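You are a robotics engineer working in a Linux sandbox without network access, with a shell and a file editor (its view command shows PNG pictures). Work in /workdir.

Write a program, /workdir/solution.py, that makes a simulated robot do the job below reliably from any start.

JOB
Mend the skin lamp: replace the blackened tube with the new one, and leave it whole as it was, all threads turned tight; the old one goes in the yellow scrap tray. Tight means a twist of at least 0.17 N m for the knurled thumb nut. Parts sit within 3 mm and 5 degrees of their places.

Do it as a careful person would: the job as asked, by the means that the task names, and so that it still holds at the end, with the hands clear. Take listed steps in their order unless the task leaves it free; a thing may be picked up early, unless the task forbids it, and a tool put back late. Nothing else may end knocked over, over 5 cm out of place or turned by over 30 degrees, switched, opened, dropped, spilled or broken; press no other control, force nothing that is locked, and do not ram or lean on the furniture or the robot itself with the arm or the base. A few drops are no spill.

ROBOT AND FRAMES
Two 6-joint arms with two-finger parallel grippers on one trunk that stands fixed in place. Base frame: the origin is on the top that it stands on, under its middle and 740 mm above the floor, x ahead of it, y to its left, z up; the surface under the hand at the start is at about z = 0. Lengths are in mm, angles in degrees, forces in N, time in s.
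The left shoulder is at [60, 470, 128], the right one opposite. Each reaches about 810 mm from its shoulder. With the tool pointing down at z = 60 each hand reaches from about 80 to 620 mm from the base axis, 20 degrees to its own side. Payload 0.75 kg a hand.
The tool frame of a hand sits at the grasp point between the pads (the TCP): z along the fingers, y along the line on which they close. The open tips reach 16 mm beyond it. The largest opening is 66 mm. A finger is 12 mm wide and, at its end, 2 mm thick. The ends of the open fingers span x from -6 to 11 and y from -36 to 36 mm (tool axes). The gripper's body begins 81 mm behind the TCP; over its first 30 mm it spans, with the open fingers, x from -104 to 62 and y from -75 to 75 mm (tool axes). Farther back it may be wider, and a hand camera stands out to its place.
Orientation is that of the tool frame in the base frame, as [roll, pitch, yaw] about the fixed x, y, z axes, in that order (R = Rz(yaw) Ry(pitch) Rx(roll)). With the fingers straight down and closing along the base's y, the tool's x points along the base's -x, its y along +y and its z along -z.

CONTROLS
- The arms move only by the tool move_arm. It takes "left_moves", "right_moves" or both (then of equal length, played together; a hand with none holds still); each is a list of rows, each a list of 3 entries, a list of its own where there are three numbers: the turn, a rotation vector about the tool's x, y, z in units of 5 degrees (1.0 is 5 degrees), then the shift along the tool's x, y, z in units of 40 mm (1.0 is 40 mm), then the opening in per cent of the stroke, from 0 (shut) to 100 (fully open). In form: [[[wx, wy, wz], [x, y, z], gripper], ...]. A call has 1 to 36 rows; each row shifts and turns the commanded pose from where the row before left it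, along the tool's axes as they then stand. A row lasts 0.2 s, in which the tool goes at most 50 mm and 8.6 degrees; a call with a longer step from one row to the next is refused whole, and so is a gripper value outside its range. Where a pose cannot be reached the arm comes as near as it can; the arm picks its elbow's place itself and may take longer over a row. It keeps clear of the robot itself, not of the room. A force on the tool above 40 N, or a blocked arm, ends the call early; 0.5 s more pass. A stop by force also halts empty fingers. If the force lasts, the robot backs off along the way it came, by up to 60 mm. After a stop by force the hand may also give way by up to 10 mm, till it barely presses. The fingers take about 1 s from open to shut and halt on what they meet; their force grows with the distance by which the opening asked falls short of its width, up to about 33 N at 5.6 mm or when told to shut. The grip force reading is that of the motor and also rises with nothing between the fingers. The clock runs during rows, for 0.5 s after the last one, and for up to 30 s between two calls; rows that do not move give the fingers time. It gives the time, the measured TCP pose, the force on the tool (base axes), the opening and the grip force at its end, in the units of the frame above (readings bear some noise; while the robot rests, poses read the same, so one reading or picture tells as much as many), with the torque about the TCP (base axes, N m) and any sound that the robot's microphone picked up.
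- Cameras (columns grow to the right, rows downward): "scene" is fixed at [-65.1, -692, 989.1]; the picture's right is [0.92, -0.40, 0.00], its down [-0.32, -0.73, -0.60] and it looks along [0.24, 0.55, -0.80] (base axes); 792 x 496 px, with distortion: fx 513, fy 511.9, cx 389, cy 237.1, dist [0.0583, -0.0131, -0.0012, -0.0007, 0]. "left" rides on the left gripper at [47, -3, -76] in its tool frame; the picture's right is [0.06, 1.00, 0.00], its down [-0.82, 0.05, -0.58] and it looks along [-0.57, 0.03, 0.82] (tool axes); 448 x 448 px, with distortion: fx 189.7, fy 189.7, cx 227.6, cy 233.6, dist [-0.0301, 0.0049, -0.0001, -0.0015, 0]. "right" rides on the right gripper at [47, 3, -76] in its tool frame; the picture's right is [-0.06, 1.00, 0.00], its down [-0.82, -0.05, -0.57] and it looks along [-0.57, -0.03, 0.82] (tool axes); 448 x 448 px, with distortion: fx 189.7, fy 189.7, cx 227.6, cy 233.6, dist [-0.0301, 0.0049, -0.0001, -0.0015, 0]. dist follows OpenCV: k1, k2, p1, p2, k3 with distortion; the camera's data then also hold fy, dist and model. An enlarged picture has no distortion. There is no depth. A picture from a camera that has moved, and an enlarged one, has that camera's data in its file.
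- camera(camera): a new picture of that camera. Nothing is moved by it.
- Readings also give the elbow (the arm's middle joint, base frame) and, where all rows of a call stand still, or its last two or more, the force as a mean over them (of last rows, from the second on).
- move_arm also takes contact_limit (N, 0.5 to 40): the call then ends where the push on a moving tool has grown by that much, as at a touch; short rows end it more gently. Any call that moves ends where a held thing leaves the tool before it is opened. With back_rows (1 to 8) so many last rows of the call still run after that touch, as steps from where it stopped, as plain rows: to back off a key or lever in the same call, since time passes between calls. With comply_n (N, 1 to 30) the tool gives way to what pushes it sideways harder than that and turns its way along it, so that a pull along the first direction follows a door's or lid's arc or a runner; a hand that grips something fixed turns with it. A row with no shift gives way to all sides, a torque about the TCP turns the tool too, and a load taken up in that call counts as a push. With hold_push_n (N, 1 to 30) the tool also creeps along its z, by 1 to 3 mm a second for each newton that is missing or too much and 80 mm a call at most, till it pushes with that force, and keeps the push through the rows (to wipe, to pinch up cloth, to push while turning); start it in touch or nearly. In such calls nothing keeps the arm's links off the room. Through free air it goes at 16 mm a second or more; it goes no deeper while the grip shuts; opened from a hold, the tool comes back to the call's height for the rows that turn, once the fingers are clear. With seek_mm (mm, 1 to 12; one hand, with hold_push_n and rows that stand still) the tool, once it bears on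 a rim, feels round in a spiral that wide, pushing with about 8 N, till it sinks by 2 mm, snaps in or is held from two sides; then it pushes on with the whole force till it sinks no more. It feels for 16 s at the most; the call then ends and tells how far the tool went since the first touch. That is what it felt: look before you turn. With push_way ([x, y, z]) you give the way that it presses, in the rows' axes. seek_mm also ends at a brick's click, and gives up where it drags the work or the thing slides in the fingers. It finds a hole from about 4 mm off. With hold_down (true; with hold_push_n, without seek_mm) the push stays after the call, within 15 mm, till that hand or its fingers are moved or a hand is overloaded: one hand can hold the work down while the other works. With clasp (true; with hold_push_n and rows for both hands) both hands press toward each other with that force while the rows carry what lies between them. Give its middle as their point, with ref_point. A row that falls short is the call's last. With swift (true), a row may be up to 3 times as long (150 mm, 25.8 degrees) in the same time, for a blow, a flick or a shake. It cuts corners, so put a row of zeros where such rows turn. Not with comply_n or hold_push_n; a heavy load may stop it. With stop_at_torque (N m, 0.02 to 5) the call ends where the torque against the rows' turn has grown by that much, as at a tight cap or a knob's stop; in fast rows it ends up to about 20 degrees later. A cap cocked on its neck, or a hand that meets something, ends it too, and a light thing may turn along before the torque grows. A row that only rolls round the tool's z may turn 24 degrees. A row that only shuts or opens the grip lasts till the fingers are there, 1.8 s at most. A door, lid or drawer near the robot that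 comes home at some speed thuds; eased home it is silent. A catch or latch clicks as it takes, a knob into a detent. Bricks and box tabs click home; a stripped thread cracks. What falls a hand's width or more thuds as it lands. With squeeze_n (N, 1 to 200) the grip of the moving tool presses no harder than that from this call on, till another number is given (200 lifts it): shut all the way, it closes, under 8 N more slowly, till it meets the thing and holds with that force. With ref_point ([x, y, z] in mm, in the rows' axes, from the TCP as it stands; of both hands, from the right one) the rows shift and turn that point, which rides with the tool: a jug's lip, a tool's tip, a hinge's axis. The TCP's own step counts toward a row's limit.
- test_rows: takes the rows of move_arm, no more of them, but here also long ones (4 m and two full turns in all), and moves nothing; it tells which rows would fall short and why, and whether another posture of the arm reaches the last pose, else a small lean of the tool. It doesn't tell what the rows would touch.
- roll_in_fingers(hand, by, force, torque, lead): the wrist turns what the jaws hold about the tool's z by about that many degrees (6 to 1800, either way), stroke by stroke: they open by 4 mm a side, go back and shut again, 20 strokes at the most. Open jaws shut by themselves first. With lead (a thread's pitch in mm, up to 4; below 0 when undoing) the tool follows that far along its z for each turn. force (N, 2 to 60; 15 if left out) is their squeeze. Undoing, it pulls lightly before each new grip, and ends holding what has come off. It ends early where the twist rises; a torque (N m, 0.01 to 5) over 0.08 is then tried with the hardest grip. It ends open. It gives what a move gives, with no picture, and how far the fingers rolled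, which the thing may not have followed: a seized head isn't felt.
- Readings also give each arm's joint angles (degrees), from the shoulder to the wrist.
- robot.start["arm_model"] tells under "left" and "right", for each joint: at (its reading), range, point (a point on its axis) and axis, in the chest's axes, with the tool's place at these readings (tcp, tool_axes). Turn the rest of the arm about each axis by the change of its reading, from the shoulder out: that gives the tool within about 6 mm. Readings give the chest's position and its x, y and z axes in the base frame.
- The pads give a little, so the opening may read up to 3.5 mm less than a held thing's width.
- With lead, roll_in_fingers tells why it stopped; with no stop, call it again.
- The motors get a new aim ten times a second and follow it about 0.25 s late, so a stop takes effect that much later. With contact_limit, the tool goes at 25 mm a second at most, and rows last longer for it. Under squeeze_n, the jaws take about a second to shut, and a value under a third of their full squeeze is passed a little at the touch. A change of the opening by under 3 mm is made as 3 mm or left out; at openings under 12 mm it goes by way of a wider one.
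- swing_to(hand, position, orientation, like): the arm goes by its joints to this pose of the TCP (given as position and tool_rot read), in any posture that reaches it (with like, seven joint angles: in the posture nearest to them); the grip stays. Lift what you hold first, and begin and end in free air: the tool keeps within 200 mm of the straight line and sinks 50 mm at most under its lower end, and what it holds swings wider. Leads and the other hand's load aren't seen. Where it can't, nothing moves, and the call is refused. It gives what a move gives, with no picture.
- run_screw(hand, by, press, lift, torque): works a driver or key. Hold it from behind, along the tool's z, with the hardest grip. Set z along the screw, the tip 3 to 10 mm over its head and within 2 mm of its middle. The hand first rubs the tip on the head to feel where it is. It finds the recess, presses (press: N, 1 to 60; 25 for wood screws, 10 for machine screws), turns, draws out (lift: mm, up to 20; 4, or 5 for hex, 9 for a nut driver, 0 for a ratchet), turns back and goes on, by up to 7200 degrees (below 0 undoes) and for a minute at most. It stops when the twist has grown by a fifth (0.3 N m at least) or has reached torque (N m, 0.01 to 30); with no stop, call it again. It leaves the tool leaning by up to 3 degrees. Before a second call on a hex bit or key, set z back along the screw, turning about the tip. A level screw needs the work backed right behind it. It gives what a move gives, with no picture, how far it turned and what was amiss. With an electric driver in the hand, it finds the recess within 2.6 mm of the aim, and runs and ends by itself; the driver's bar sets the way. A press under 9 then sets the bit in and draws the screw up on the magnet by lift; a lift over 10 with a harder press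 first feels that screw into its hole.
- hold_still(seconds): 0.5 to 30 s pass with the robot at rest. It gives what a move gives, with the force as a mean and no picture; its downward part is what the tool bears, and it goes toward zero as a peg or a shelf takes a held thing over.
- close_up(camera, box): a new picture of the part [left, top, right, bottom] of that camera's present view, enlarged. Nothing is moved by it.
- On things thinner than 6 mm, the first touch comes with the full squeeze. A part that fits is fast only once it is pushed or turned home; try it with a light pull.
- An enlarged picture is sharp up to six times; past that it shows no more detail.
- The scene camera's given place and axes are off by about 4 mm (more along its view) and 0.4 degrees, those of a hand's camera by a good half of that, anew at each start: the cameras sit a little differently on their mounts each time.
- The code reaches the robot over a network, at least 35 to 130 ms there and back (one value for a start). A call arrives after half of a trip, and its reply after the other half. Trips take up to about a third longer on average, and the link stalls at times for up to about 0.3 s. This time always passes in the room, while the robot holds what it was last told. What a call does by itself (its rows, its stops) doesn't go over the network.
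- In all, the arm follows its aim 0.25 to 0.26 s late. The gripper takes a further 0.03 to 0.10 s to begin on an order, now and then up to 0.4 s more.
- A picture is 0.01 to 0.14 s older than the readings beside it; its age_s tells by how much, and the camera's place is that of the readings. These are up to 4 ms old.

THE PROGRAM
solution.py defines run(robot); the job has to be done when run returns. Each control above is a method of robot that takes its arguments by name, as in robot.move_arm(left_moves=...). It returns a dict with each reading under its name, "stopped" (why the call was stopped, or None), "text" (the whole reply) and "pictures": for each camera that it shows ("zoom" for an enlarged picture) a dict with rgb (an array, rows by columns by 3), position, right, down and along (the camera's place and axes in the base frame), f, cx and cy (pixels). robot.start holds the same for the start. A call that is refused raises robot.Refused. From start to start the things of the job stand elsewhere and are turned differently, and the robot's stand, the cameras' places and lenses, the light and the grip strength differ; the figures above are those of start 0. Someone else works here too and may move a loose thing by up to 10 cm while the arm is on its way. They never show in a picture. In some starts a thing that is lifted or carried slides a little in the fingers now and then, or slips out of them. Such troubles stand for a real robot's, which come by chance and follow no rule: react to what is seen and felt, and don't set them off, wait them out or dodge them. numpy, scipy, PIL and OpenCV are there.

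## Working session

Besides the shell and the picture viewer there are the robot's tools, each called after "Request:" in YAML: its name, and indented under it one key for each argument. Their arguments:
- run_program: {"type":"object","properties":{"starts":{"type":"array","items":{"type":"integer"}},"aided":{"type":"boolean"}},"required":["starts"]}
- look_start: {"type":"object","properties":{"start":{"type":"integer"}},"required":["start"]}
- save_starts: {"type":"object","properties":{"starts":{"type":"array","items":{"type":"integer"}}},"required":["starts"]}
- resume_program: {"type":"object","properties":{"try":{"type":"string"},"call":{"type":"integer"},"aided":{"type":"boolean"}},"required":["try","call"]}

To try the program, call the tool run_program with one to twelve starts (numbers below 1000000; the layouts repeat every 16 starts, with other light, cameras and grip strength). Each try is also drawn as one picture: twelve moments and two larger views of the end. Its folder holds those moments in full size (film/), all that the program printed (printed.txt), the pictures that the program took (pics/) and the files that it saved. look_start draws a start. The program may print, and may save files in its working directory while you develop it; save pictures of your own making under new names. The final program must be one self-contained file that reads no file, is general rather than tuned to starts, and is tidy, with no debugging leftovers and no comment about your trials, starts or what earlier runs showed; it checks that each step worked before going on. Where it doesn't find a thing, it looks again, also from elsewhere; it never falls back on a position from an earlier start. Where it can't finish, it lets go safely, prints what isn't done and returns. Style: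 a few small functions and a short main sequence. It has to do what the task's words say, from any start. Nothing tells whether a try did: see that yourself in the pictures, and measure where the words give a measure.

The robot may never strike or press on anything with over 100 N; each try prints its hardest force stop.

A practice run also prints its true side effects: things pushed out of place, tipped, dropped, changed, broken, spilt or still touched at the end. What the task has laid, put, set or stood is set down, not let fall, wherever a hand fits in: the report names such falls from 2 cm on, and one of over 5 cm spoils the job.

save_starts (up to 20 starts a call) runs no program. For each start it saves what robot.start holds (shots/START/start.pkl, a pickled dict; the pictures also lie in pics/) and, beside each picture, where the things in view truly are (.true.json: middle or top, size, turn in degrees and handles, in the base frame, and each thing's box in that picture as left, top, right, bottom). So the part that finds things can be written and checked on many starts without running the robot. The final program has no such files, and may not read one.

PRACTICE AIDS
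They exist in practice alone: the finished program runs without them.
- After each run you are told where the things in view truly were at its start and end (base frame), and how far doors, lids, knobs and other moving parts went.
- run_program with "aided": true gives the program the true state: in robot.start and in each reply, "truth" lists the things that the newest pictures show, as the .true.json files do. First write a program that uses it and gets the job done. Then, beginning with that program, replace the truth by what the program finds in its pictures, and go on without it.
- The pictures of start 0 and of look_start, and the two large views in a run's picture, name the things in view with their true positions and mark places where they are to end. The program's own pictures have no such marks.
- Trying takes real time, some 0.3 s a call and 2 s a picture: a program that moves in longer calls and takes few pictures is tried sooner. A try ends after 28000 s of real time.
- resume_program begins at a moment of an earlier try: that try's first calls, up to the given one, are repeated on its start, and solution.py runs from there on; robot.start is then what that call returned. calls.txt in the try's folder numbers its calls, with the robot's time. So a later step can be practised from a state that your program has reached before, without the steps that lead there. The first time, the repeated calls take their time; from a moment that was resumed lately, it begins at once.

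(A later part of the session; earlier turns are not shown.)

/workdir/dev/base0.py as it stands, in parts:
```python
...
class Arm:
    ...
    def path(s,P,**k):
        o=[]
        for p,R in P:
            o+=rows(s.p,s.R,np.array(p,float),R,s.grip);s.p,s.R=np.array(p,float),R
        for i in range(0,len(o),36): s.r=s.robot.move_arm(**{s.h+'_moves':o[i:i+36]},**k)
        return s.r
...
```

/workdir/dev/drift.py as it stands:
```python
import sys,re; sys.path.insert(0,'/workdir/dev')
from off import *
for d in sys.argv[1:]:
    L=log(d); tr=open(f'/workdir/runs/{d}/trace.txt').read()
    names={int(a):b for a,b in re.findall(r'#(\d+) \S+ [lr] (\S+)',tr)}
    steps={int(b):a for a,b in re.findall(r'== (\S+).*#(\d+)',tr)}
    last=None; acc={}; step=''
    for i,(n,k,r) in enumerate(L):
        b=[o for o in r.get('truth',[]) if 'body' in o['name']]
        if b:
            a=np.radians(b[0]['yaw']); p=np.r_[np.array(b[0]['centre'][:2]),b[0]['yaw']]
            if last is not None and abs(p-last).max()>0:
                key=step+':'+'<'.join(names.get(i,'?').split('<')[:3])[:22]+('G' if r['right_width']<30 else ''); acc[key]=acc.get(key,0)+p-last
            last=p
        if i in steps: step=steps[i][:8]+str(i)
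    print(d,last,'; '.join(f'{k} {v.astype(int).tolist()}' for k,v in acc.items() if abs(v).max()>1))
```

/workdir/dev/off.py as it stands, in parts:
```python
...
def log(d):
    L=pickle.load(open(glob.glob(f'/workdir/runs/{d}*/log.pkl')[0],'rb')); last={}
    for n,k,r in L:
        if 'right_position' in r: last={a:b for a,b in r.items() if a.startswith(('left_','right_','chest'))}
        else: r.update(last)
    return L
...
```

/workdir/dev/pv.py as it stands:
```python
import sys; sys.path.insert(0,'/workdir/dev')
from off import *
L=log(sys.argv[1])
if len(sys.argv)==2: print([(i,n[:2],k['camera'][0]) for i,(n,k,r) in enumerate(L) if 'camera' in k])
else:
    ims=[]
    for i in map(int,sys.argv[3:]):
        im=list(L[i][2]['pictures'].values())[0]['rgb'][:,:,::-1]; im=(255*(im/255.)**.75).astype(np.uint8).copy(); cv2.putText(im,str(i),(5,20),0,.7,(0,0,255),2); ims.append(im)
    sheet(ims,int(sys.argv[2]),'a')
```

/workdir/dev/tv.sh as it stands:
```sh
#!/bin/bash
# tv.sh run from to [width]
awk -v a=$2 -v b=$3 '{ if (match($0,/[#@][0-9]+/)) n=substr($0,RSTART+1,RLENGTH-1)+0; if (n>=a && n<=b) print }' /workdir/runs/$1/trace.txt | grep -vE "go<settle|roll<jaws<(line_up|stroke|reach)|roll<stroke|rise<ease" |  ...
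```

Request:
run_program:
  starts: [41,42,43,44,45,46,47,33]
  aided: true

```text
start 41: the program ran to its end; ended at 1411 s after 727 calls; force stops 0; side effects: none; picture: runs/024_start41/film.png
truly, at the start (base frame, mm): lamp front cover middle [134.0, -130.0, 43.0], turned -90.0 degrees; white tube middle [84.0, -130.0, 30.0], turned -90.0 degrees; new tube middle [222.0, -646.0, 8.0], turned 46.0 degrees; knurled thumb nut middle [134.0, -43.0, 53.0], turned -90.0 degrees; knurled thumb nut middle [134.0, -217.0, 53.0], turned -90.0 degrees; blackened tube middle [184.0, -130.0, 30.0], turned -90.0 degrees; yellow scrap tray top [254.0, 160.0, 4.0], turned -90.0 degrees; tube packing rest middle [194.0, -511.0, 10.0], turned -110.0 degrees; lens tissue box middle [559.0, 420.0, 25.0], turned -79.0 degrees; leaflet middle [472.0, -217.0, 133.0], turned -81.0 degrees; skin lamp body middle [134.0, -197.0, 28.0], turned -90.0 degrees; yellow scrap tray middle [254.0, 160.0, 14.0], turned -90.0 degrees; drying beads tub middle [559.0, 800.0, 45.0], turned -102.0 degrees
truly, at the end (base frame, mm): lamp front cover middle [130.0, -141.0, 43.0], turned -89.0 degrees; white tube middle [80.0, -141.0, 30.0], turned -89.0 degrees; new tube middle [180.0, -139.0, 30.0], turned 91.0 degrees; knurled thumb nut middle [128.0, -53.0, 53.0], turned -137.0 degrees; knurled thumb nut middle [126.0, -253.0, 37.0], turned 155.0 degrees; blackened tube middle [249.0, 159.0, 12.0], turned -90.0 degrees; yellow scrap tray top [254.0, 160.0, 4.0], turned -90.0 degrees; tube packing rest middle [194.0, -511.0, 10.0], turned -110.0 degrees; leaflet middle [472.0, -217.0, 133.0], turned -81.0 degrees; lens tissue box middle [559.0, 420.0, 25.0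], turned -79.0 degrees; yellow scrap tray middle [254.0, 160.0, 14.0], turned -90.0 degrees; skin lamp body middle [132.0, -208.0, 28.0], turned -89.0 degrees
run_down_nut: the nut isn't on its stud
tighten_nut: the lamp isn't where it was
tighten_nut: the lamp isn't where it was
tighten_nut: the lamp isn't where it was
run_down_nut: the nut isn't on its stud
run_down_nut: something is in the way of the fingers
run_down_nut: the lying nut isn't where it was
run_down_nut: something is in the way of the fingers
run_down_nut: the hand doesn't come to rest over the lying nut
run_down_nut: the hand doesn't come to rest over the lying nut
Not done: run_down_nut, tighten_nut
calls 727 real 1230

start 42: the program ran to its end; ended at 898 s after 501 calls; force stops 0; side effects: none; picture: runs/024_start42/film.png
truly, at the start (base frame, mm): lamp front cover middle [134.0, -130.0, 43.0], turned -90.0 degrees; white tube middle [84.0, -130.0, 30.0], turned -90.0 degrees; new tube middle [302.0, -351.0, 8.0], turned -165.0 degrees; knurled thumb nut middle [134.0, -43.0, 53.0], turned -90.0 degrees; knurled thumb nut middle [134.0, -217.0, 53.0], turned -90.0 degrees; blackened tube middle [184.0, -130.0, 30.0], turned -90.0 degrees; yellow scrap tray top [254.0, 160.0, 4.0], turned -90.0 degrees; tube packing rest middle [306.0, -488.0, 10.0], turned -66.0 degrees; lens tissue box middle [559.0, 420.0, 25.0], turned -79.0 degrees; drying beads tub middle [559.0, 800.0, 45.0], turned -102.0 degrees; yellow scrap tray middle [254.0, 160.0, 14.0], turned -90.0 degrees; skin lamp body middle [134.0, -198.0, 28.0], turned -90.0 degrees
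truly, at the end (base frame, mm): lamp front cover middle [118.0, -148.0, 43.0], turned -85.0 degrees; white tube middle [69.0, -153.0, 30.0], turned -85.0 degrees; new tube middle [169.0, -145.0, 30.0], turned -85.0 degrees; knurled thumb nut middle [112.0, -62.0, 53.0], turned -13.0 degrees; knurled thumb nut middle [127.0, -235.0, 53.0], turned -172.0 degrees; blackened tube middle [251.0, 162.0, 12.0], turned -91.0 degrees; tube packing rest middle [306.0, -488.0, 10.0], turned -66.0 degrees; lens tissue box middle [559.0, 420.0, 25.0], turned -79.0 degrees; yellow scrap tray middle [258.0, 161.0, 14.0], turned -90.0 degrees; skin lamp body middle [125.0, -216.0, 28.0], turned -85.0 degrees
The lamp is mended.
calls 501 real 860

start 43: the program ran to its end; ended at 1036 s after 549 calls; force stops 0; side effects: none; picture: runs/024_start43/film.png
truly, at the start (base frame, mm): lamp front cover middle [134.0, -130.0, 43.0], turned -90.0 degrees; white tube middle [84.0, -130.0, 30.0], turned -90.0 degrees; new tube middle [296.0, -394.0, 10.0], turned -90.0 degrees; knurled thumb nut middle [134.0, -43.0, 53.0], turned -90.0 degrees; knurled thumb nut middle [134.0, -217.0, 53.0], turned -90.0 degrees; blackened tube middle [184.0, -130.0, 30.0], turned -90.0 degrees; yellow scrap tray top [254.0, 160.0, 4.0], turned -90.0 degrees; yellow scrap tray middle [254.0, 160.0, 14.0], turned -90.0 degrees; tube packing rest middle [275.0, -460.0, 10.0], turned -67.0 degrees; leaflet middle [473.0, -198.0, 133.0], turned -97.0 degrees; skin lamp body middle [134.0, -198.0, 28.0], turned -90.0 degrees
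truly, at the end (base frame, mm): lamp front cover middle [91.0, -148.0, 43.0], turned -79.0 degrees; white tube middle [42.0, -157.0, 30.0], turned -79.0 degrees; new tube middle [140.0, -138.0, 30.0], turned -79.0 degrees; knurled thumb nut middle [74.0, -62.0, 58.0], turned 5.0 degrees; knurled thumb nut middle [213.0, -294.0, 8.0], turned -159.0 degrees; blackened tube middle [254.0, 162.0, 12.0], turned -89.0 degrees; yellow scrap tray top [250.0, 161.0, 4.0], turned -88.0 degrees; tube packing rest middle [275.0, -460.0, 10.0], turned -66.0 degrees; lens tissue box middle [559.0, 420.0, 25.0], turned -79.0 degrees; leaflet middle [473.0, -198.0, 133.0], turned -97.0 degrees; yellow scrap tray middle [250.0, 161.0, 14.0], turned -88.0 degrees
pull_out_tube: something is in the way of the fingers
pull_out_tube: something is in the way of the fingers
put_on_cover: the cover doesn't go over the studs
run_down_nut: the right arm can't get there
run_down_nut: the right arm can't get there
run_down_nut: the right arm can't get there
run_down_nut: the right arm can't get there
run_down_nut: the right arm can't get there
run_down_nut: row 1 steps farther than a row can; nothing moved
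Not done: run_down_nut, tighten_nut, run_down_nut, tighten_nut
calls 548 real 894

start 44: the program ran to its end; ended at 885 s after 490 calls; force stops 0; side effects: none; picture: runs/024_start44/film.png
truly, at the start (base frame, mm): lamp front cover middle [134.0, -130.0, 43.0], turned -90.0 degrees; white tube middle [84.0, -130.0, 30.0], turned -90.0 degrees; new tube middle [280.0, -277.0, 8.0], turned 133.0 degrees; knurled thumb nut middle [134.0, -43.0, 53.0], turned -90.0 degrees; knurled thumb nut middle [134.0, -217.0, 53.0], turned -90.0 degrees; blackened tube middle [184.0, -130.0, 30.0], turned -90.0 degrees; yellow scrap tray top [254.0, 160.0, 4.0], turned -90.0 degrees; tube packing rest middle [254.0, -470.0, 10.0], turned -90.0 degrees; lens tissue box middle [559.0, 420.0, 25.0], turned -79.0 degrees; leaflet middle [497.0, -143.0, 133.0], turned -87.0 degrees; skin lamp body middle [134.0, -198.0, 28.0], turned -90.0 degrees; drying beads tub middle [559.0, 800.0, 45.0], turned -102.0 degrees; yellow scrap tray middle [254.0, 160.0, 14.0], turned -90.0 degrees
truly, at the end (base frame, mm): lamp front cover middle [128.0, -140.0, 43.0], turned -89.0 degrees; white tube middle [78.0, -142.0, 30.0], turned -89.0 degrees; new tube middle [178.0, -140.0, 30.0], turned -89.0 degrees; knurled thumb nut middle [126.0, -54.0, 53.0], turned -17.0 degrees; knurled thumb nut middle [130.0, -228.0, 53.0], turned -157.0 degrees; blackened tube middle [256.0, 163.0, 12.0], turned -90.0 degrees; yellow scrap tray top [256.0, 161.0, 4.0], turned -91.0 degrees; tube packing rest middle [254.0, -470.0, 10.0], turned -90.0 degrees; lens tissue box middle [559.0, 420.0, 25.0], turned -79.0 degrees; yellow scrap tray middle [256.0, 161.0,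 14.0], turned -91.0 degrees; leaflet middle [497.0, -143.0, 133.0], turned -87.0 degrees; skin lamp body middle [129.0, -209.0, 28.0], turned -89.0 degrees
The lamp is mended.
calls 490 real 869

start 45: the program ran to its end; ended at 901 s after 507 calls; force stops 0; side effects: none; picture: runs/024_start45/film.png
truly, at the start (base frame, mm): lamp front cover middle [134.0, -130.0, 43.0], turned -90.0 degrees; white tube middle [84.0, -130.0, 30.0], turned -90.0 degrees; new tube middle [325.0, -401.0, 8.0], turned 81.0 degrees; knurled thumb nut middle [134.0, -43.0, 53.0], turned -90.0 degrees; knurled thumb nut middle [134.0, -217.0, 53.0], turned -90.0 degrees; blackened tube middle [184.0, -130.0, 30.0], turned -90.0 degrees; yellow scrap tray top [254.0, 160.0, 4.0], turned -90.0 degrees; tube packing rest middle [254.0, -470.0, 10.0], turned -90.0 degrees; lens tissue box middle [559.0, 420.0, 25.0], turned -79.0 degrees; leaflet middle [482.0, -243.0, 133.0], turned -96.0 degrees; skin lamp body middle [134.0, -198.0, 28.0], turned -90.0 degrees; yellow scrap tray middle [254.0, 160.0, 14.0], turned -90.0 degrees; drying beads tub middle [559.0, 800.0, 45.0], turned -102.0 degrees
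truly, at the end (base frame, mm): lamp front cover middle [129.0, -142.0, 43.0], turned -89.0 degrees; white tube middle [79.0, -143.0, 30.0], turned -89.0 degrees; new tube middle [179.0, -141.0, 30.0], turned 91.0 degrees; knurled thumb nut middle [127.0, -55.0, 53.0], turned -30.0 degrees; knurled thumb nut middle [130.0, -229.0, 53.0], turned -177.0 degrees; blackened tube middle [258.0, 161.0, 12.0], turned -89.0 degrees; yellow scrap tray top [251.0, 159.0, 4.0], turned -89.0 degrees; tube packing rest middle [254.0, -470.0, 10.0], turned -90.0 degrees; lens tissue box middle [559.0, 420.0, 25.0], turned -79.0 degrees; yellow scrap tray middle [251.0, 159.0, 14.0], turned -89.0 degrees; skin lamp body middle [130.0, -210.0, 28.0], turned -89.0 degrees
take_off_cover: the cover slipped out of the fingers
The lamp is mended.
calls 507 real 864

start 46: the program ran to its end; ended at 892 s after 500 calls; force stops 0; side effects: none; picture: runs/024_start46/film.png
truly, at the start (base frame, mm): lamp front cover middle [134.0, -130.0, 43.0], turned -90.0 degrees; white tube middle [84.0, -130.0, 30.0], turned -90.0 degrees; new tube middle [333.0, -493.0, 8.0], turned 97.0 degrees; knurled thumb nut middle [134.0, -43.0, 53.0], turned -90.0 degrees; knurled thumb nut middle [134.0, -217.0, 53.0], turned -90.0 degrees; blackened tube middle [184.0, -130.0, 30.0], turned -90.0 degrees; yellow scrap tray top [254.0, 160.0, 4.0], turned -90.0 degrees; leaflet middle [449.0, -168.0, 133.0], turned -86.0 degrees; lens tissue box middle [559.0, 420.0, 25.0], turned -79.0 degrees; tube packing rest middle [254.0, -470.0, 10.0], turned -90.0 degrees; skin lamp body middle [134.0, -198.0, 28.0], turned -90.0 degrees; yellow scrap tray middle [254.0, 160.0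, 14.0], turned -90.0 degrees
truly, at the end (base frame, mm): lamp front cover middle [122.0, -141.0, 43.0], turned -87.0 degrees; white tube middle [72.0, -144.0, 30.0], turned -87.0 degrees; new tube middle [172.0, -139.0, 30.0], turned -87.0 degrees; knurled thumb nut middle [118.0, -55.0, 53.0], turned -14.0 degrees; knurled thumb nut middle [127.0, -229.0, 53.0], turned -173.0 degrees; blackened tube middle [256.0, 162.0, 12.0], turned -89.0 degrees; yellow scrap tray top [250.0, 161.0, 4.0], turned -89.0 degrees; tube packing rest middle [254.0, -470.0, 10.0], turned -90.0 degrees; lens tissue box middle [559.0, 420.0, 25.0], turned -79.0 degrees; leaflet middle [449.0, -168.0, 133.0], turned -86.0 degrees; yellow scrap tray middle [250.0, 161.0, 14.0], turned -89.0 degrees
The lamp is mended.
calls 500 real 871

start 47: the program ran to its end; ended at 916 s after 512 calls; force stops 0; side effects: none; picture: runs/024_start47/film.png
truly, at the start (base frame, mm): lamp front cover middle [134.0, -130.0, 43.0], turned -90.0 degrees; white tube middle [84.0, -130.0, 30.0], turned -90.0 degrees; new tube middle [304.0, -391.0, 16.0], turned 78.0 degrees; knurled thumb nut middle [134.0, -43.0, 53.0], turned -90.0 degrees; knurled thumb nut middle [134.0, -217.0, 53.0], turned -90.0 degrees; blackened tube middle [184.0, -130.0, 30.0], turned -90.0 degrees; yellow scrap tray top [254.0, 160.0, 4.0], turned -90.0 degrees; lens tissue box middle [559.0, 420.0, 25.0], turned -79.0 degrees; leaflet middle [475.0, -283.0, 133.0], turned -94.0 degrees; tube packing rest middle [286.0, -497.0, 10.0], turned -97.0 degrees; skin lamp body middle [134.0, -197.0, 28.0], turned -90.0 degrees; yellow scrap tray middle [254.0, 160.0, 14.0], turned -90.0 degrees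; drying beads tub middle [559.0, 800.0, 45.0], turned -102.0 degrees
truly, at the end (base frame, mm): lamp front cover middle [126.0, -151.0, 43.0], turned -87.0 degrees; white tube middle [76.0, -154.0, 30.0], turned -86.0 degrees; new tube middle [176.0, -147.0, 30.0], turned 94.0 degrees; knurled thumb nut middle [120.0, -64.0, 53.0], turned -28.0 degrees; knurled thumb nut middle [131.0, -237.0, 53.0], turned -171.0 degrees; blackened tube middle [251.0, 161.0, 12.0], turned -92.0 degrees; tube packing rest middle [283.0, -497.0, 10.0], turned -95.0 degrees; leaflet middle [475.0, -283.0, 133.0], turned -94.0 degrees; lens tissue box middle [559.0, 420.0, 25.0], turned -79.0 degrees; skin lamp body middle [130.0, -218.0, 28.0], turned -86.0 degrees; yellow scrap tray middle [257.0, 161.0, 14.0], turned -91.0 degrees
The lamp is mended.
calls 512 real 895

start 33: the program ran to its end; ended at 512 s after 286 calls; force stops 0; side effects: none; picture: runs/024_start33/film.png
truly, at the start (base frame, mm): lamp front cover middle [134.0, -130.0, 43.0], turned -90.0 degrees; white tube middle [84.0, -130.0, 30.0], turned -90.0 degrees; new tube middle [304.0, -340.0, 8.0], turned -91.0 degrees; knurled thumb nut middle [134.0, -43.0, 53.0], turned -90.0 degrees; knurled thumb nut middle [134.0, -217.0, 53.0], turned -90.0 degrees; blackened tube middle [184.0, -130.0, 30.0], turned -90.0 degrees; yellow scrap tray top [254.0, 160.0, 4.0], turned -90.0 degrees; lens tissue box middle [559.0, 420.0, 25.0], turned -79.0 degrees; tube packing rest middle [254.0, -470.0, 10.0], turned -90.0 degrees; leaflet middle [442.0, -153.0, 133.0], turned -86.0 degrees; yellow scrap tray middle [254.0, 160.0, 14.0], turned -90.0 degrees; skin lamp body middle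 [134.0, -198.0, 28.0], turned -90.0 degrees; drying beads tub middle [559.0, 800.0, 45.0], turned -102.0 degrees
truly, at the end (base frame, mm): lamp front cover middle [296.0, -730.0, 22.0], turned -89.0 degrees; white tube middle [77.0, -139.0, 30.0], turned -89.0 degrees; new tube middle [304.0, -340.0, 8.0], turned -91.0 degrees; knurled thumb nut middle [184.0, 24.0, 8.0], turned -159.0 degrees; knurled thumb nut middle [212.0, -285.0, 8.0], turned -165.0 degrees; blackened tube middle [180.0, -115.0, 34.0], turned -90.0 degrees; yellow scrap tray top [252.0, 165.0, 4.0], turned -89.0 degrees; tube packing rest middle [254.0, -470.0, 10.0], turned -90.0 degrees; lens tissue box middle [559.0, 420.0, 25.0], turned -79.0 degrees; leaflet middle [442.0, -153.0, 133.0], turned -86.0 degrees; yellow scrap tray middle [252.0, 165.0, 14.0], turned -89.0 degrees
scrap_tube: the old tube doesn't reach the tray's floor
scrap_tube: the old tube doesn't reach the tray's floor
scrap_tube: the old tube doesn't reach the tray's floor
scrap_tube: the old tube doesn't reach the tray's floor
scrap_tube: the old tube doesn't reach the tray's floor
scrap_tube: the old tube doesn't reach the tray's floor
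Not done: scrap_tube, clear_hands, put_in_tube, check_tube, put_on_cover, run_down_nut, tighten_nut, run_down_nut, tighten_nut
calls 286 real 513
```

```bash
cd /workdir && python dev/drift.py 024_start41 024_start42 024_start43 024_start46 024_start47; grep -nE "^==|^!!" runs/024_start33/trace.txt | sed -n 8,22p | tr '\n' ' '
```

```text
024_start41 [ 132. -208.  -89.] straddle18:roll<jaws<gripG [2, 0, 0]; straddle18:roll<stroke<undo_nutG [-2, -2, 0]; straddle82:go<rise<undo_nutG [0, -2, -1]; pick_cov147:go<rise<pick_cover [0, -4, 0]; pull_out168:push<pull_out_tube<attG [0, 2, 1]; pull_out168:go<rise<pull_out_tubeG [0, 7, 1]; scrap_tu203:go<rise<easeG [-1, -2, 0]; scrap_tu203:go<rise<releaseG [-3, -3, -1]; pick_tub220:push<put_in_tube<attemG [1, 2, 0]; nut_head283:push<put_on_nut<run_doG [0, -2, 0]; straddle426:roll<jaws<gripG [7, -9, -4]; straddle426:roll<stroke<run_down_nG [-8, 1, 4]; straddle511:roll<tighten_nut<attemG [1, -2, 1]; nut_head548:push<put_on_nut<run_doG [-1, 2, 0]; nut_head548:roll<jaws<release [2, 0, 0]
024_start42 [ 125. -216.  -85.] straddle16:roll<jaws<gripG [1, 0, -3]; straddle16:roll<stroke<undo_nutG [-1, -3, 3]; straddle16:go<rise<undo_nutG [0, -2, 0]; straddle83:roll<jaws<gripG [0, -2, -1]; pick_cov150:go<rise<pick_cover [0, -4, 0]; pull_out169:push<pull_out_tube<attG [1, 3, 0]; pull_out169:go<rise<pull_out_tubeG [-1, 3, 2]; scrap_tu204:roll<jaws<releaseG [-2, -1, 0]; scrap_tu204:go<rise<releaseG [-2, -1, -1]; straddle309:roll<jaws<gripG [1, -4, 0]; straddle420:roll<jaws<gripG [2, -3, 0]; straddle420:roll<stroke<run_down_nG [-6, 0, 3]
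024_start43 [ 104. -214.  -79.] straddle18:roll<jaws<gripG [0, 3, 0]; straddle18:roll<stroke<undo_nutG [0, -5, 0]; straddle81:roll<jaws<gripG [3, 1, 2]; straddle81:roll<stroke<undo_nutG [-4, -3, -2]; pick_cov148:go<rise<pick_cover [0, -3, 0]; pull_out196:roll<jaws<line_up [-12, 2, 3]; pull_out196:go<settle<line_up [-2, 0, 1]; pull_out229:roll<jaws<line_up [-11, 1, 3]; pull_out229:go<settle<line_up [-2, 0, 1]; pull_out229:push<pull_out_tube<attG [1, 4, 0]; pull_out229:go<rise<pull_out_tubeG [2, 1, 1]; scrap_tu265:roll<jaws<releaseG [-2, -1, -1]; scrap_tu265:go<rise<releaseG [-2, -2, 0]; pick_cov327:go<rise<back_off [-1, -8, 2]
024_start46 [ 126. -209.  -87.] straddle18:go<rise<undo_nutG [0, -2, 0]; straddle82:roll<jaws<gripG [2, 0, -1]; straddle82:roll<stroke<undo_nutG [-2, -1, 1]; pick_cov147:go<rise<pick_cover [0, -4, 0]; pull_out170:push<pull_out_tube<attG [1, 3, 0]; pull_out170:go<rise<pull_out_tubeG [-1, 4, 1]; scrap_tu205:roll<jaws<releaseG [-2, -1, -1]; scrap_tu205:go<rise<releaseG [-2, -2, 0]; straddle309:roll<jaws<gripG [1, -4, 0]; straddle309:roll<stroke<run_down_nG [-3, 1, 0]; straddle420:roll<jaws<gripG [1, -2, 1]; straddle420:roll<stroke<run_down_nG [-3, 2, 1]
024_start47 [ 130. -218.  -86.] straddle18:go<rise<undo_nutG [0, -3, 0]; straddle90:roll<jaws<gripG [3, 2, 0]; straddle90:roll<stroke<undo_nutG [-2, -1, 1]; straddle90:go<rise<undo_nutG [-1, -2, 0]; pick_cov156:go<rise<pick_cover [0, -5, 0]; pull_out173:push<pull_out_tube<attG [1, 3, 0]; pull_out173:go<rise<pull_out_tubeG [0, 2, 1]; scrap_tu205:go<rise<releaseG [-2, -1, 0]; nut_head306:push<put_on_nut<run_doG [1, -7, -1]; straddle328:roll<jaws<gripG [2, -8, 0]; straddle328:roll<stroke<run_down_nG [-2, 2, 0]; straddle432:roll<stroke<run_down_nG [-5, 1, 3]; straddle432:roll<jaws<gripG [2, -4, 0]
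159:== take_off_cover [] #146 161:== pick_cover [] #148 184:== pull_out_tube [] #167 227:== scrap_tube [] #204 253:!! TROUBLE ("the old tube doesn't reach the tray's floor",) #223 257:== scrap_tube [] #226 270:!! TROUBLE ("the old tube doesn't reach the tray's floor",) #235 272:== scrap_tube [] #236 286:!! TROUBLE ("the old tube doesn't reach the tray's floor",) #245 288:== scrap_tube [] #246 299:!! TROUBLE ("the old tube doesn't reach the tray's floor",) #253 301:== scrap_tube [] #254 316:!! TROUBLE ("the old tube doesn't reach the tray's floor",) #265 318:== scrap_tube [] #266 332:!! TROUBLE ("the old tube doesn't reach the tray's floor",) #275 
```

```bash
cd /workdir && dev/tv.sh 024_start33 186 226 210 | grep -v "^ @.*tray"; python - <<'E'
import sys; sys.path.insert(0,'/workdir/dev')
from off import *
L=log('024_start33'); last=None
for i in range(186,227):
    t=[(o['centre'],o['yaw'],o.get('tilt'),o.get('foot_top_z')) for o in L[i][2].get('truth',[]) if 'black' in o['name']]
    if t and t!=last: print(i,t); last=t
E
python dev/pv.py 024_start33 | tr ')' '\n' | grep "'l'" | tr -d "\n(' "
```

```text
#186 l go<travel<line_up [187.1,-109.6,106.5] J -13.9 F [0.7,-1,4] w 65.9 
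 @187 lamp 20 [131.9,-141.4,0.4,0.3,-0.5,89.9] [(450,0.79),(334,0.55)] [([134,-207,28],-90,0)]
 @190 lamp 20 [130.6,-141.7,-0.2,0.1,0.3,89.7] [(442,0.83),(56,0.12)] [([134,-207,28],-90,0)]
 lined lamp [-0.02 0.55 -1.8 0.08 -0. 0.34] tilt [-1.95 0.5 0. ] sag -1.3 
#192 l go<lower<reach [180.8,-103.6,42.1] J -13.9 F [0,-1.6,4.2] w 30.1 
#193 l go<lower<reach [181.7,-103.3,38.1] J -14.1 F [-0.2,-1.7,4.7] w 30.1 
 short 0.9 [ 0.58 -0.65 0.9 -0.34 -0.09 -0.11]
#194 r push<pull_out_tube<attempt [158.1,-228.6,31.1] J 129.6 F [0.5,-2.1,13.9] w 0.0 {'hold_push_n': 10} 
#195 r push<pull_out_tube<attempt [158.2,-228.5,31] J 129.6 F [0.5,-4.1,19.4] w 0.0 {'hold_push_n': 18} 
#196 r push<pull_out_tube<attempt [158.4,-228.1,31] J 129.6 F [-0.4,-7.1,26.2] w 0.0 {'hold_push_n': 22} 
#197 l roll<jaws<grip [181.8,-103.3,37.4] J -14.0 F [0.8,-2.8,3.6] w 14.4 
#198 l go<rise<pull_out_tube [181.8,-103.3,37.4] J -14.0 F [-0.8,3.1,-0.3] w 14.4 
#199 l go<rise<pull_out_tube [181.2,-101.7,37.5] J -13.6 F [-2.5,8.5,-3.9] w 14.4 
#200 l go<rise<pull_out_tube [180.7,-100.6,37.5] J -13.3 F [-2.3,9.9,-5.8] w 14.4 
#201 l go<rise<pull_out_tube [180.3,-99.6,37.5] J -13.2 F [-3.1,9.3,-8.9] w 14.4 
#202 l go<rise<pull_out_tube [179.3,-98.5,37.6] J -13.1 F [-3,8.5,-11.5] w 14.4 
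#203 l go<rise<pull_out_tube [178.5,-97.6,37.6] J -12.9 F [-3.3,7,-14.7] w 14.4 
#204 l go<rise<pull_out_tube [179.2,-98.3,42.4] J -13.7 F [-0.2,-1.1,-5.9] w 14.4 ['heard: pop']
== scrap_tube [] #204
#207 r roll<jaws<release [158.1,-227.4,31.4] J 130.6 F [1.7,2,2.6] w 5.8 
#208 r go<rise<release [154.5,-233,63] J 132.2 F [0.5,1.1,-7.1] w 6.1 
#209 l go<rise<scrap_tube [179.3,-98,72] J -13.8 F [-0.3,-3,-6.3] w 14.4 
#210 l go<travel<line_up [267.1,196.2,104.9] J -50.8 F [5.9,-8.1,-3.1] w 14.4 
 @211 old tube 10 [267.9,145,95.2,-4,-0,90.8] [(53,0.65),(53,0.69)] [([268,161,100],-88,4)]
 @214 old tube 10 [254.9,156.1,74.9,4.7,0.2,89.2] [(68,0.82),(63,0.82)] [([255,174,72],-90,1)]
 @216 old tube 10 [254.1,152.8,71.4,1.4,0.1,89.2] [(69,0.78),(64,0.78)] [([255,177,69],-90,5)]
 @218 old tube 10 [252.9,157.2,72.4,0.1,-0.4,88.3] [(67,0.75),(35,0.69)] [([255,182,71],-91,7)]
 lined tray [ 0.31 -1.46 0.69 0. -0.22 -0.49] tilt [-1.17 0.56 0. ] sag -4.1 held [-55.8,0.6,26.6,-19.9,0.2,-0.6]
#219 l go<lower<scrap_tube [255.5,218.9,34.1] J -68.5 F [3.2,-4.3,-4.4] w 14.1 row 18 T 
#220 l go<lower<scrap_tube [256.5,217.4,33.8] J -69.4 F [1.1,-0.8,-0.6] w 14.1 row 5 T 
#221 l go<lower<scrap_tube [255.9,218.3,32.5] J -68.9 F [-0.2,0.3,-1.7] w 14.1 row 4 T 
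#222 l go<lower<scrap_tube [256.4,217.9,32.4] J -68.5 F [0.4,-0.9,0.3] w 14.1 row 3 T 
#223 l go<lower<scrap_tube [256.6,217.6,32.5] J -68.6 F [0.1,-0.2,-1.4] w 14.4 row 3 T 
 short 19.1 [ 2.31 -2.56 19.09 -0.47 -0.11 0.59]
!! TROUBLE ("the old tube doesn't reach the tray's floor",) #223
#224 l go<rise<back_off [253.8,221.3,67.3] J -62.3 F [1.7,-0.6,-7.6] w 14.4 
#225 r roll<jaws<release [154.6,-232.7,63.3] J 131.6 F [-1.2,-1.3,1.1] w 14.1 
#226 r go<rise<release [153.2,-234.7,97.8] J 133.1 F [0.5,0.9,-8.1] w 14.1 
== scrap_tube [] #226
186 [([183.0, -139.0, 30.0], -90.0, 0, [22.0, 38.0])]
194 [([184.0, -137.0, 30.0], -89.0, 0, [22.0, 38.0])]
196 [([184.0, -136.0, 30.0], -89.0, 0, [22.0, 38.0])]
199 [([183.0, -135.0, 30.0], -89.0, 0, [22.0, 38.0])]
200 [([183.0, -134.0, 30.0], -89.0, 0, [22.0, 38.0])]
201 [([182.0, -133.0, 30.0], -88.0, 0, [22.0, 38.0])]
202 [([182.0, -132.0, 30.0], -88.0, 0, [22.0, 38.0])]
203 [([181.0, -130.0, 30.0], -88.0, 0, [22.0, 38.0])]
204 [([181.0, -131.0, 35.0], -89.0, 0, [27.0, 43.0])]
207 [([181.0, -132.0, 35.0], -89.0, 0, [27.0, 43.0])]
208 [([181.0, -133.0, 38.0], -89.0, 0, [29.0, 46.0])]
209 [([181.0, -131.0, 64.0], -89.0, 0, [56.0, 72.0])]
210 [([268.0, 161.0, 100.0], -88.0, 4, [86.0, 113.0])]
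212 [([255.0, 174.0, 80.0], -90.0, 1, [71.0, 89.0])]
213 [([255.0, 174.0, 72.0], -90.0, 1, [64.0, 81.0])]
215 [([255.0, 177.0, 69.0], -90.0, 5, [54.0, 84.0])]
217 [([255.0, 182.0, 71.0], -91.0, 7, [54.0, 87.0])]
219 [([256.0, 183.0, 23.0], -90.0, 5, [8.0, 38.0])]
220 [([258.0, 181.0, 23.0], -90.0, 5, [8.0, 38.0])]
221 [([257.0, 182.0, 20.0], -90.0, 7, [3.0, 38.0])]
222 [([258.0, 182.0, 20.0], -90.0, 7, [3.0, 38.0])]
223 [([258.0, 181.0, 20.0], -90.0, 7, [3.0, 38.0])]
224 [([254.0, 185.0, 55.0], -90.0, 8, [37.0, 73.0])]
[3,cl,l,169,ca,l,172,ca,l,174,ca,l,176,ca,l,187,ca,l,190,ca,l,211,ca,l,214,ca,l,216,ca,l,218,ca,l,232,ca,l,240,ca,l,242,ca,l,250,ca,l,258,ca,l,270,ca,l,272,ca,l
```

```bash
cd /workdir && for s in 41 42 43 44 45 46 47; do echo $s; grep -E "old tube 10|lined tray" runs/024_start$s/trace.txt | tail -3 | sed -E 's/, /,/g; s/tilt.*held/held/' | cut -c1-130;  awk '/== scrap_tube/{f=1} f&&/short/{print; exit}' runs/024_start$s/trace.txt; done; python dev/pv.py 024_start33 3 190 214 218
```

```text
41
  @212 old tube 10 [259.4,161.2,77.1,0.1,-0.0,91.6] [(66,0.8),(18,0.28)] [([258.0,161.0,76.0],-90.0,2)]
  @215 old tube 10 [255.0,162.8,71.9,0.4,-0.0,92.1] [(68,0.82),(18,0.29)] [([254.0,162.0,71.0],-90.0,2)]
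  lined tray [-0.8   0.12  0.62  0.29 -0.35  0.05] held [-32.7,0.4,20.4,-12.2,0.2,-0.5]
  short 0.9 [ 0.2  -1.88  0.92 -0.14  0.01  0.25]
42
  @211 old tube 10 [250.7,147.9,101.0,-5.4,-0.3,89.9] [(59,0.71),(55,0.65)] [([250.0,154.0,103.0],-92.0,3)]
  @214 old tube 10 [256.4,157.7,73.8,0.5,-0.2,92.6] [(64,0.77),(17,0.32)] [([256.0,162.0,72.0],-90.0,2)]
  lined tray [ 1.44  0.43  2.28  1.11  0.13 -0.02] held [-34.1,0.3,17.1,-13.2,-0.0,-0.2]
  short 3.8 [-0.26 -0.67  3.78 -0.11  0.34 -0.02]
43
  @276 old tube 10 [256.0,158.3,76.1,1.0,-0.1,91.8] [(67,0.83),(19,0.36)] [([257.0,162.0,73.0],-90.0,2)]
  @278 old tube 10 [254.1,158.0,72.7,0.5,0.1,91.4] [(64,0.8),(57,0.79)] [([254.0,161.0,70.0],-90.0,0)]
  lined tray [-0.31  0.46  0.93  0.57  0.07 -0.18] held [-31.6,0.2,15.8,-14.6,0.1,-0.2]
  short 5.3 [ 1.39  0.46  5.33 -0.03  0.23  0.47]
44
  @211 old tube 10 [257.9,165.9,71.7,-3.6,-0.3,91.8] [(69,0.82),(63,0.78)] [([255.0,163.0,68.0],-89.0,3)]
  @213 old tube 10 [258.1,164.3,72.2,-0.5,0.2,91.0] [(70,0.83),(19,0.36)] [([255.0,161.0,71.0],-90.0,0)]
  lined tray [ 0.59 -0.73 -0.31 -0.53  0.76 -0.32] held [-34.5,0.4,17.0,-11.4,0.4,-0.5]
  short 2.9 [ 2.69 -0.73  2.89 -0.33  0.27  0.29]
45
  @234 old tube 10 [257.4,171.8,99.7,-6.4,-0.0,94.8] [(58,0.71),(54,0.68)] [([254.0,172.0,103.0],-90.0,5)]
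  @237 old tube 10 [259.6,163.7,72.5,0.8,-0.0,94.6] [(67,0.83),(22,0.38)] [([255.0,162.0,70.0],-90.0,2)]
  lined tray [ 0.98  0.26  0.1   0.85  0.94 -0.45] held [-33.0,0.2,17.6,-12.4,-0.1,-0.0]
  short 2.5 [ 2.28 -0.94  2.5  -0.19  0.05  0.16]
46
  @215 old tube 10 [250.6,159.5,72.7,0.1,-0.3,87.3] [(71,0.87),(17,0.32)] [([252.0,161.0,71.0],-90.0,3)]
  @217 old tube 10 [253.2,161.4,71.6,0.0,0.0,87.6] [(69,0.84),(16,0.31)] [([255.0,162.0,71.0],-90.0,1)]
  lined tray [-0.58  0.51 -0.48  0.01 -0.54  0.27] held [-32.0,0.5,20.2,-13.0,-0.0,-0.4]
  short 0.3 [ 2.42 -1.19  0.32 -0.47 -0.22  0.31]
47
  @212 old tube 10 [251.3,157.5,97.2,-4.3,-0.4,91.1] [(52,0.65),(47,0.6)] [([249.0,161.0,99.0],-92.0,2)]
  @215 old tube 10 [257.7,161.2,72.5,0.8,-0.1,93.4] [(67,0.83),(16,0.31)] [([256.0,162.0,70.0],-90.0,2)]
  lined tray [ 1.28  1.24  0.8   1.28  0.44 -0.24] held [-33.9,0.4,19.7,-14.0,0.2,-0.3]
  short 1.8 [ 1.58 -0.26  1.8   0.18  0.15 -0.05]
```

View /workdir/v/a.png

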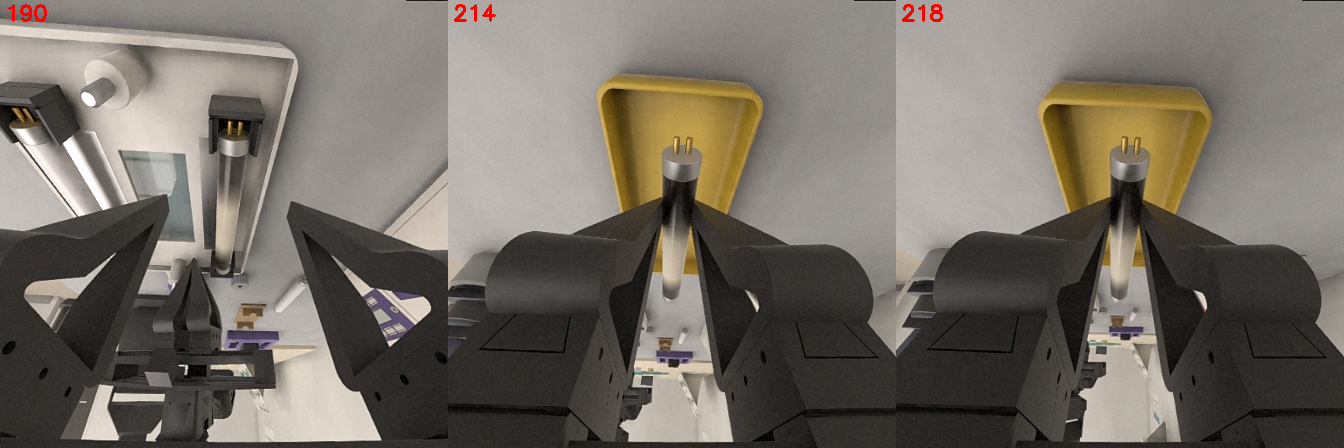

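```bash
cd /workdir && dev/tv.sh 024_start43 176 212 170 | grep -v "^ @.*tray"
```

```text
#176 r go<travel<line_up [159.9,-233.4,125.6] J 135.2 F [-3.8,-6.7,-0.9] w 64.3 
 @177 lamp 20 [139.5,-145.6,-1.5,0,-0.3,86.3] [(368,0.88),(128,0.33)] [([132,-207,28],-90,0)]
 @180 lamp 20 [139.4,-145.4,-0.3,-0.1,0.2,86.1] [(312,0.87),(40,0.11)] [([132,-207,28],-90,0)]
 lined lamp [-0.33 -0.46 0.65 0.2 0.06 0. ] tilt [-1.98 -2.58 0. ] sag 0.8 
#182 r go<lower<reach [156.3,-229.6,31.1] J 136.6 F [1.9,4.8,0.2] w 0.0 row 23 T 
 short 0.8 [ 0.07 -0.26 0.75 0.11 0.04 -0.2 ]
#184 l go<travel<line_up [196.2,-109.9,112.1] J -20.1 F [0.2,-1.7,4.7] w 65.9 
 @185 lamp 20 [130.3,-143.4,1.4,0.1,-0.4,91.5] [(397,0.76),(147,0.26)] [([132,-207,28],-90,0)]
 @189 lamp 20 [129.6,-143.6,-1,0.3,-0,91.6] [(400,0.76),(51,0.11)] [([132,-207,28],-90,0)]
 lined lamp [-0.52 0.09 1.93 -0.17 -0.1 -0.02] tilt [0.68 1.12 0. ] sag 4.4 
#191 l go<lower<reach [178.3,-102,72.7] J -13.0 F [-1.8,8,-2.7] w 30.1 row 3 T 
#192 l go<lower<reach [178.4,-101.9,71.9] J -13.0 F [-1.3,1.2,-0.5] w 30.1 row 4 T 
 short 29.0 [-0.12 1.29 29.03 -0.08 0.1 0.03]
!! TROUBLE ('something is in the way of the fingers',) #192
#193 l roll<jaws<release [178.6,-101.9,71.8] J -13.0 F [1.1,-3.4,-0.3] w 43.0 
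#194 l go<rise<release [178.3,-99.4,97.5] J -12.6 F [0.5,-1.9,-7.1] w 43.0 
#195 r roll<jaws<release [157.7,-229.8,31.4] J 136.6 F [1,0.7,-0.3] w 6.1 
#196 r go<rise<release [154.5,-233.7,65.8] J 138.2 F [0.2,1.3,-6.7] w 6.1 
== pull_out_tube [] #196
#197 l go<travel<look_down [252.9,161.6,329.4] J 57.5 F [6.1,-10.6,7.1] w 65.9 
#200 l go<travel<line_up [179.7,-27.9,128.1] J -14.7 F [-0.1,-2.3,5.2] w 65.9 
 @201 lamp 20 [129.7,-144.5,14.2,-0,0.5,91.1] [(504,0.83),(293,0.48)] [([131,-208,28],-90,0)]
 lined lamp [ 0.99 6.26 -3.43 -0.36 -1.13 0.88] tilt [1.16 1.51 0. ] sag 3.0 
 @207 lamp 20 [120.4,-142.8,0.2,0.1,0.1,89.7] [(335,0.88),(134,0.37)] [([117,-206,28],-86,0)]
 @209 lamp 20 [121.1,-144.1,-0.3,-0.1,-0.1,89.6] [(311,0.87),(72,0.19)] [([117,-206,28],-86,0)]
 lined lamp [-0.25 1.01 -0.61 -0.12 0. -0.14] tilt [-1.96 -2.57 0. ] sag 0.7 
#211 r go<lower<reach [144.5,-226.1,31] J 135.7 F [-0.9,-3.3,-1.1] w 0.0 row 21 T 
 short 0.8 [ 1.85 0.81 0.79 0.18 -0.03 -0.14]
```

```bash
cd /workdir && dev/tv.sh 024_start43 333 362 190
```

```text
 @335 cover 20 [299.7,-724.8,-22,0.8,0.2,90.6] [(320,0.81),(54,0.14)] [([296,-733,22],-85,0)]
 lined cover [-0.43 0.83 -0.07 0.25 -0.16 0.08] tilt [-1.78 -2.44 0. ] sag 1.2 
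#337 r go<lower<reach [299.6,-722.6,43.7] J -140.1 F [0.8,-1.9,4.6] w 65.9 
 short -0.6 [-0.33 0.03 -0.57 0.25 -0.15 0.08]
#338 r roll<jaws<grip [299.1,-721.9,42.4] J -140.1 F [2.2,-1.8,3.6] w 47.4 
#339 r go<rise<pick_cover [295.7,-716.7,91.4] J -139.6 F [0.4,-0.6,-9] w 47.4 
#340 r go<travel<line_up [106.3,-145.9,122.4] J -11.6 F [-1.4,-10.3,-4.7] w 47.4 ['the right upper arm leant on something,up to 4 N']
 @341 cover 10 [107.7,-158.5,58.7,-8.3,-0.6,93.2] [(232,0.79),(64,0.29)] [([103,-144,100],-83,9)]
 @341 lens 20 [98,-143,1.3,0,0,93.7] [(132,0.97),(40,0.34)] [([103,-202,28],-82,0)]
 @346 cover 10 [98,-145.2,27.4,0.1,-0.1,93.5] [(216,0.74),(57,0.2)] [([93,-137,71],-82,1)]
 @346 lens 20 [98,-144.3,0.9,0,0,93.5] [(112,0.82),(76,0.56)] [([103,-202,28],-82,0)]
 @349 cover 10 [98.2,-144.4,26.6,-0.1,0.2,93.4] [(220,0.75),(56,0.2)] [([93,-136,70],-82,0)]
 @349 lens 20 [98.1,-143.9,0.9,0,0,93.5] [(114,0.84),(77,0.57)] [([103,-202,28],-82,0)]
 lined lens [ 0.29 -0.44 -0.32 -0.11 0.18 -0.16] tilt [-1.78 -2.44 0. ] sag 1.2 held [10.1,0.3,62.9,6,-0.4,179.8]
#350 r go<lower<put_on_cover [99.6,-139.8,84.4] J -13.8 F [-0.9,-2.1,0.6] w 47.4 row 6 T 
#351 r go<lower<put_on_cover [98.9,-141.3,83] J -13.3 F [-0.5,-3.8,-4] w 47.4 row 4 T 
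#352 r go<lower<put_on_cover [99.2,-141.1,82.6] J -13.5 F [-0.4,-2.7,-1.8] w 47.4 row 4 T 
#353 r go<lower<put_on_cover [99,-140.8,82.5] J -13.2 F [-0.2,-1.8,-2.2] w 47.4 row 4 T 
 short 16.8 [ 1.19 -0.34 16.78 0.08 0.29 -0.24]
#354 r push<put_on_cover<attempt [99.3,-140.3,77.7] J -13.3 F [0.6,-6,11.1] w 47.4 {'hold_push_n': 10} 
#355 r push<put_on_cover<attempt [99.8,-143.8,75.7] J -12.6 F [6.1,13.2,10.4] w 47.4 {'hold_push_n': 10,'seek_mm': 4} ['the right tool went since the first touch: [0.3,-3.3,-1.6]']
!! TROUBLE ("the cover doesn't go over the studs",) #355
#356 r go<rise<back_off [93.9,-153.6,100] J -12.1 F [1.1,1.2,-8.6] w 47.4 
== put_on_cover [] #356
== take_off_cover [] #356
#357 r go<travel<set_down [294.9,-711.6,122] J -141.7 F [-7.3,7.7,-3.1] w 47.4 
#358 r go<set_down<take_off_cover [301,-725.9,76.2] J -142.4 F [0.6,-1.1,2.9] w 47.4 
#359 r go<lower<set_down [300.2,-723.1,42.4] J -142.3 F [-2,2.8,-2] w 47.4 row 17 T 
 short -0.4 [ 0.27 -1.83 -0.41 -0.4 0.05 -0.3 ]
#360 r roll<jaws<release [299,-720.3,43.6] J -142.9 F [-4.8,6.1,-0.5] w 63.4 
#361 r go<rise<release [299.6,-719.5,77.1] J -142.4 F [0.5,-0.3,-5.4] w 63.4 
 @362 cover 20 [299.6,-722.6,-20.9,0.8,0.4,89.1] [(329,0.82),(197,0.52)] [([295,-731,22],-87,0)]
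```

```bash
cd /workdir && python - <<'E'
import sys; sys.path.insert(0,'/workdir/dev')
from off import *
L=log('024_start43')
for i,(n,k,r) in enumerate(L):
    if 'out of reach' in r.get('text',''): print(i,[l[55:] for l in r['text'].split('\n') if 'reach' in l], r['right_position'], r['right_joint angles'][6])
best=(0,)
for s in range(41,48):
  for n,k,r in log(f'024_start{s}'):
    for row in k.get('right_moves',[]):
        if abs(row[0][2])*5>8.6: best=max(best,(abs(row[1][2])*40,row[0][2]*5))
print(best)
E
tail -12 runs/024_start43/trace.txt | cut -c1-140 | head -6; grep -E "^==|^!!" runs/024_start41/trace.txt | tail -42 | head -24 | tr '\n' ' '
```

```text
448 ["an: row 4 (row 4: the arm would meet the robot's body; short by 0.0 mm and 10.0 degrees)"] [81.3, -67.8, 68.3] -81.2
466 ["an: row 4 (row 4: the arm would meet the robot's body; short by 0.0 mm and 10.0 degrees)"] [81.4, -68.4, 68.8] -81.4
486 ["an: row 4 (row 4: the arm would meet the robot's body; short by 0.0 mm and 6.0 degrees)"] [80.7, -68.6, 67.2] -79.0
504 ["an: row 4 (row 4: the arm would meet the robot's body; short by 0.0 mm and 10.0 degrees)"] [80.7, -69.9, 67.0] -81.4
529 ["an: row 4 (row 4: the arm would meet the robot's body; short by 0.0 mm and 6.0 degrees)"] [81.1, -70.9, 66.8] -78.5
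(1.9142425628627677, 14.300000000000011)
  lined lamp [ 0.04  0.14 -0.08 -0.27  0.26  0.07] tilt [-2.09 -2.99  0.  ] sag 2.4 held [0.0, 0.0, 0.0, 0.0, 0.0, 0.0]
  @540 nut 3 [79.9, -71.7, 50.5, -0.0, 0.1, 96.9] [(80, 1.0)] [([74.0, -62.0, 58.0], 5.0, 0), ([213.0, -294.0, 8.0], -159.0, 0)]
  #541 1015.6 r roll<jaws<reach [80.1, -71.4, 92.3] J -152.4 F [-0.1, 0.8, 3.4] Mz 0.04 w 33.9   
  #542 1018.4 r go<lower<reach [80.7, -72.7, 67.1] J -152.2 F [0.3, 2.8, 4.4] Mz 0.0 w 33.9 {'contact_limit': 6}  
  short -1.3 [ 0.94 -1.16 -1.28 -0.12  0.3  -0.33]
  #543 1019.2 r roll<jaws<stroke [80.7, -72.9, 65.9] J -152.2 F [1.6, 4.8, 2.3] Mz 0.0 w 33.9   
== run_down_nut [-87] #548 == put_on_nut [-87] #548 == pick_nut [-87] #548 == nut_heading [] #548 == straddle_nut [-87, 1] #588 !! TROUBLE ("the nut isn't on its stud",) #595 == run_down_nut [-87] #598 == put_on_nut [-87] #598 == pick_nut [-87] #598 == stand_up_nut [-87] #598 == find_nut [-87] #600 == nut_heading [] #602 !! TROUBLE ('something is in the way of the fingers',) #619 == run_down_nut [-87] #621 == put_on_nut [-87] #621 == pick_nut [-87] #621 == stand_up_nut [-87] #621 == find_nut [-87] #623 == nut_heading [] #625 !! TROUBLE ("the lying nut isn't where it was",) #640 == run_down_nut [-87] #642 == put_on_nut [-87] #642 == pick_nut [-87] #642 == stand_up_nut [-87] #642 
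```

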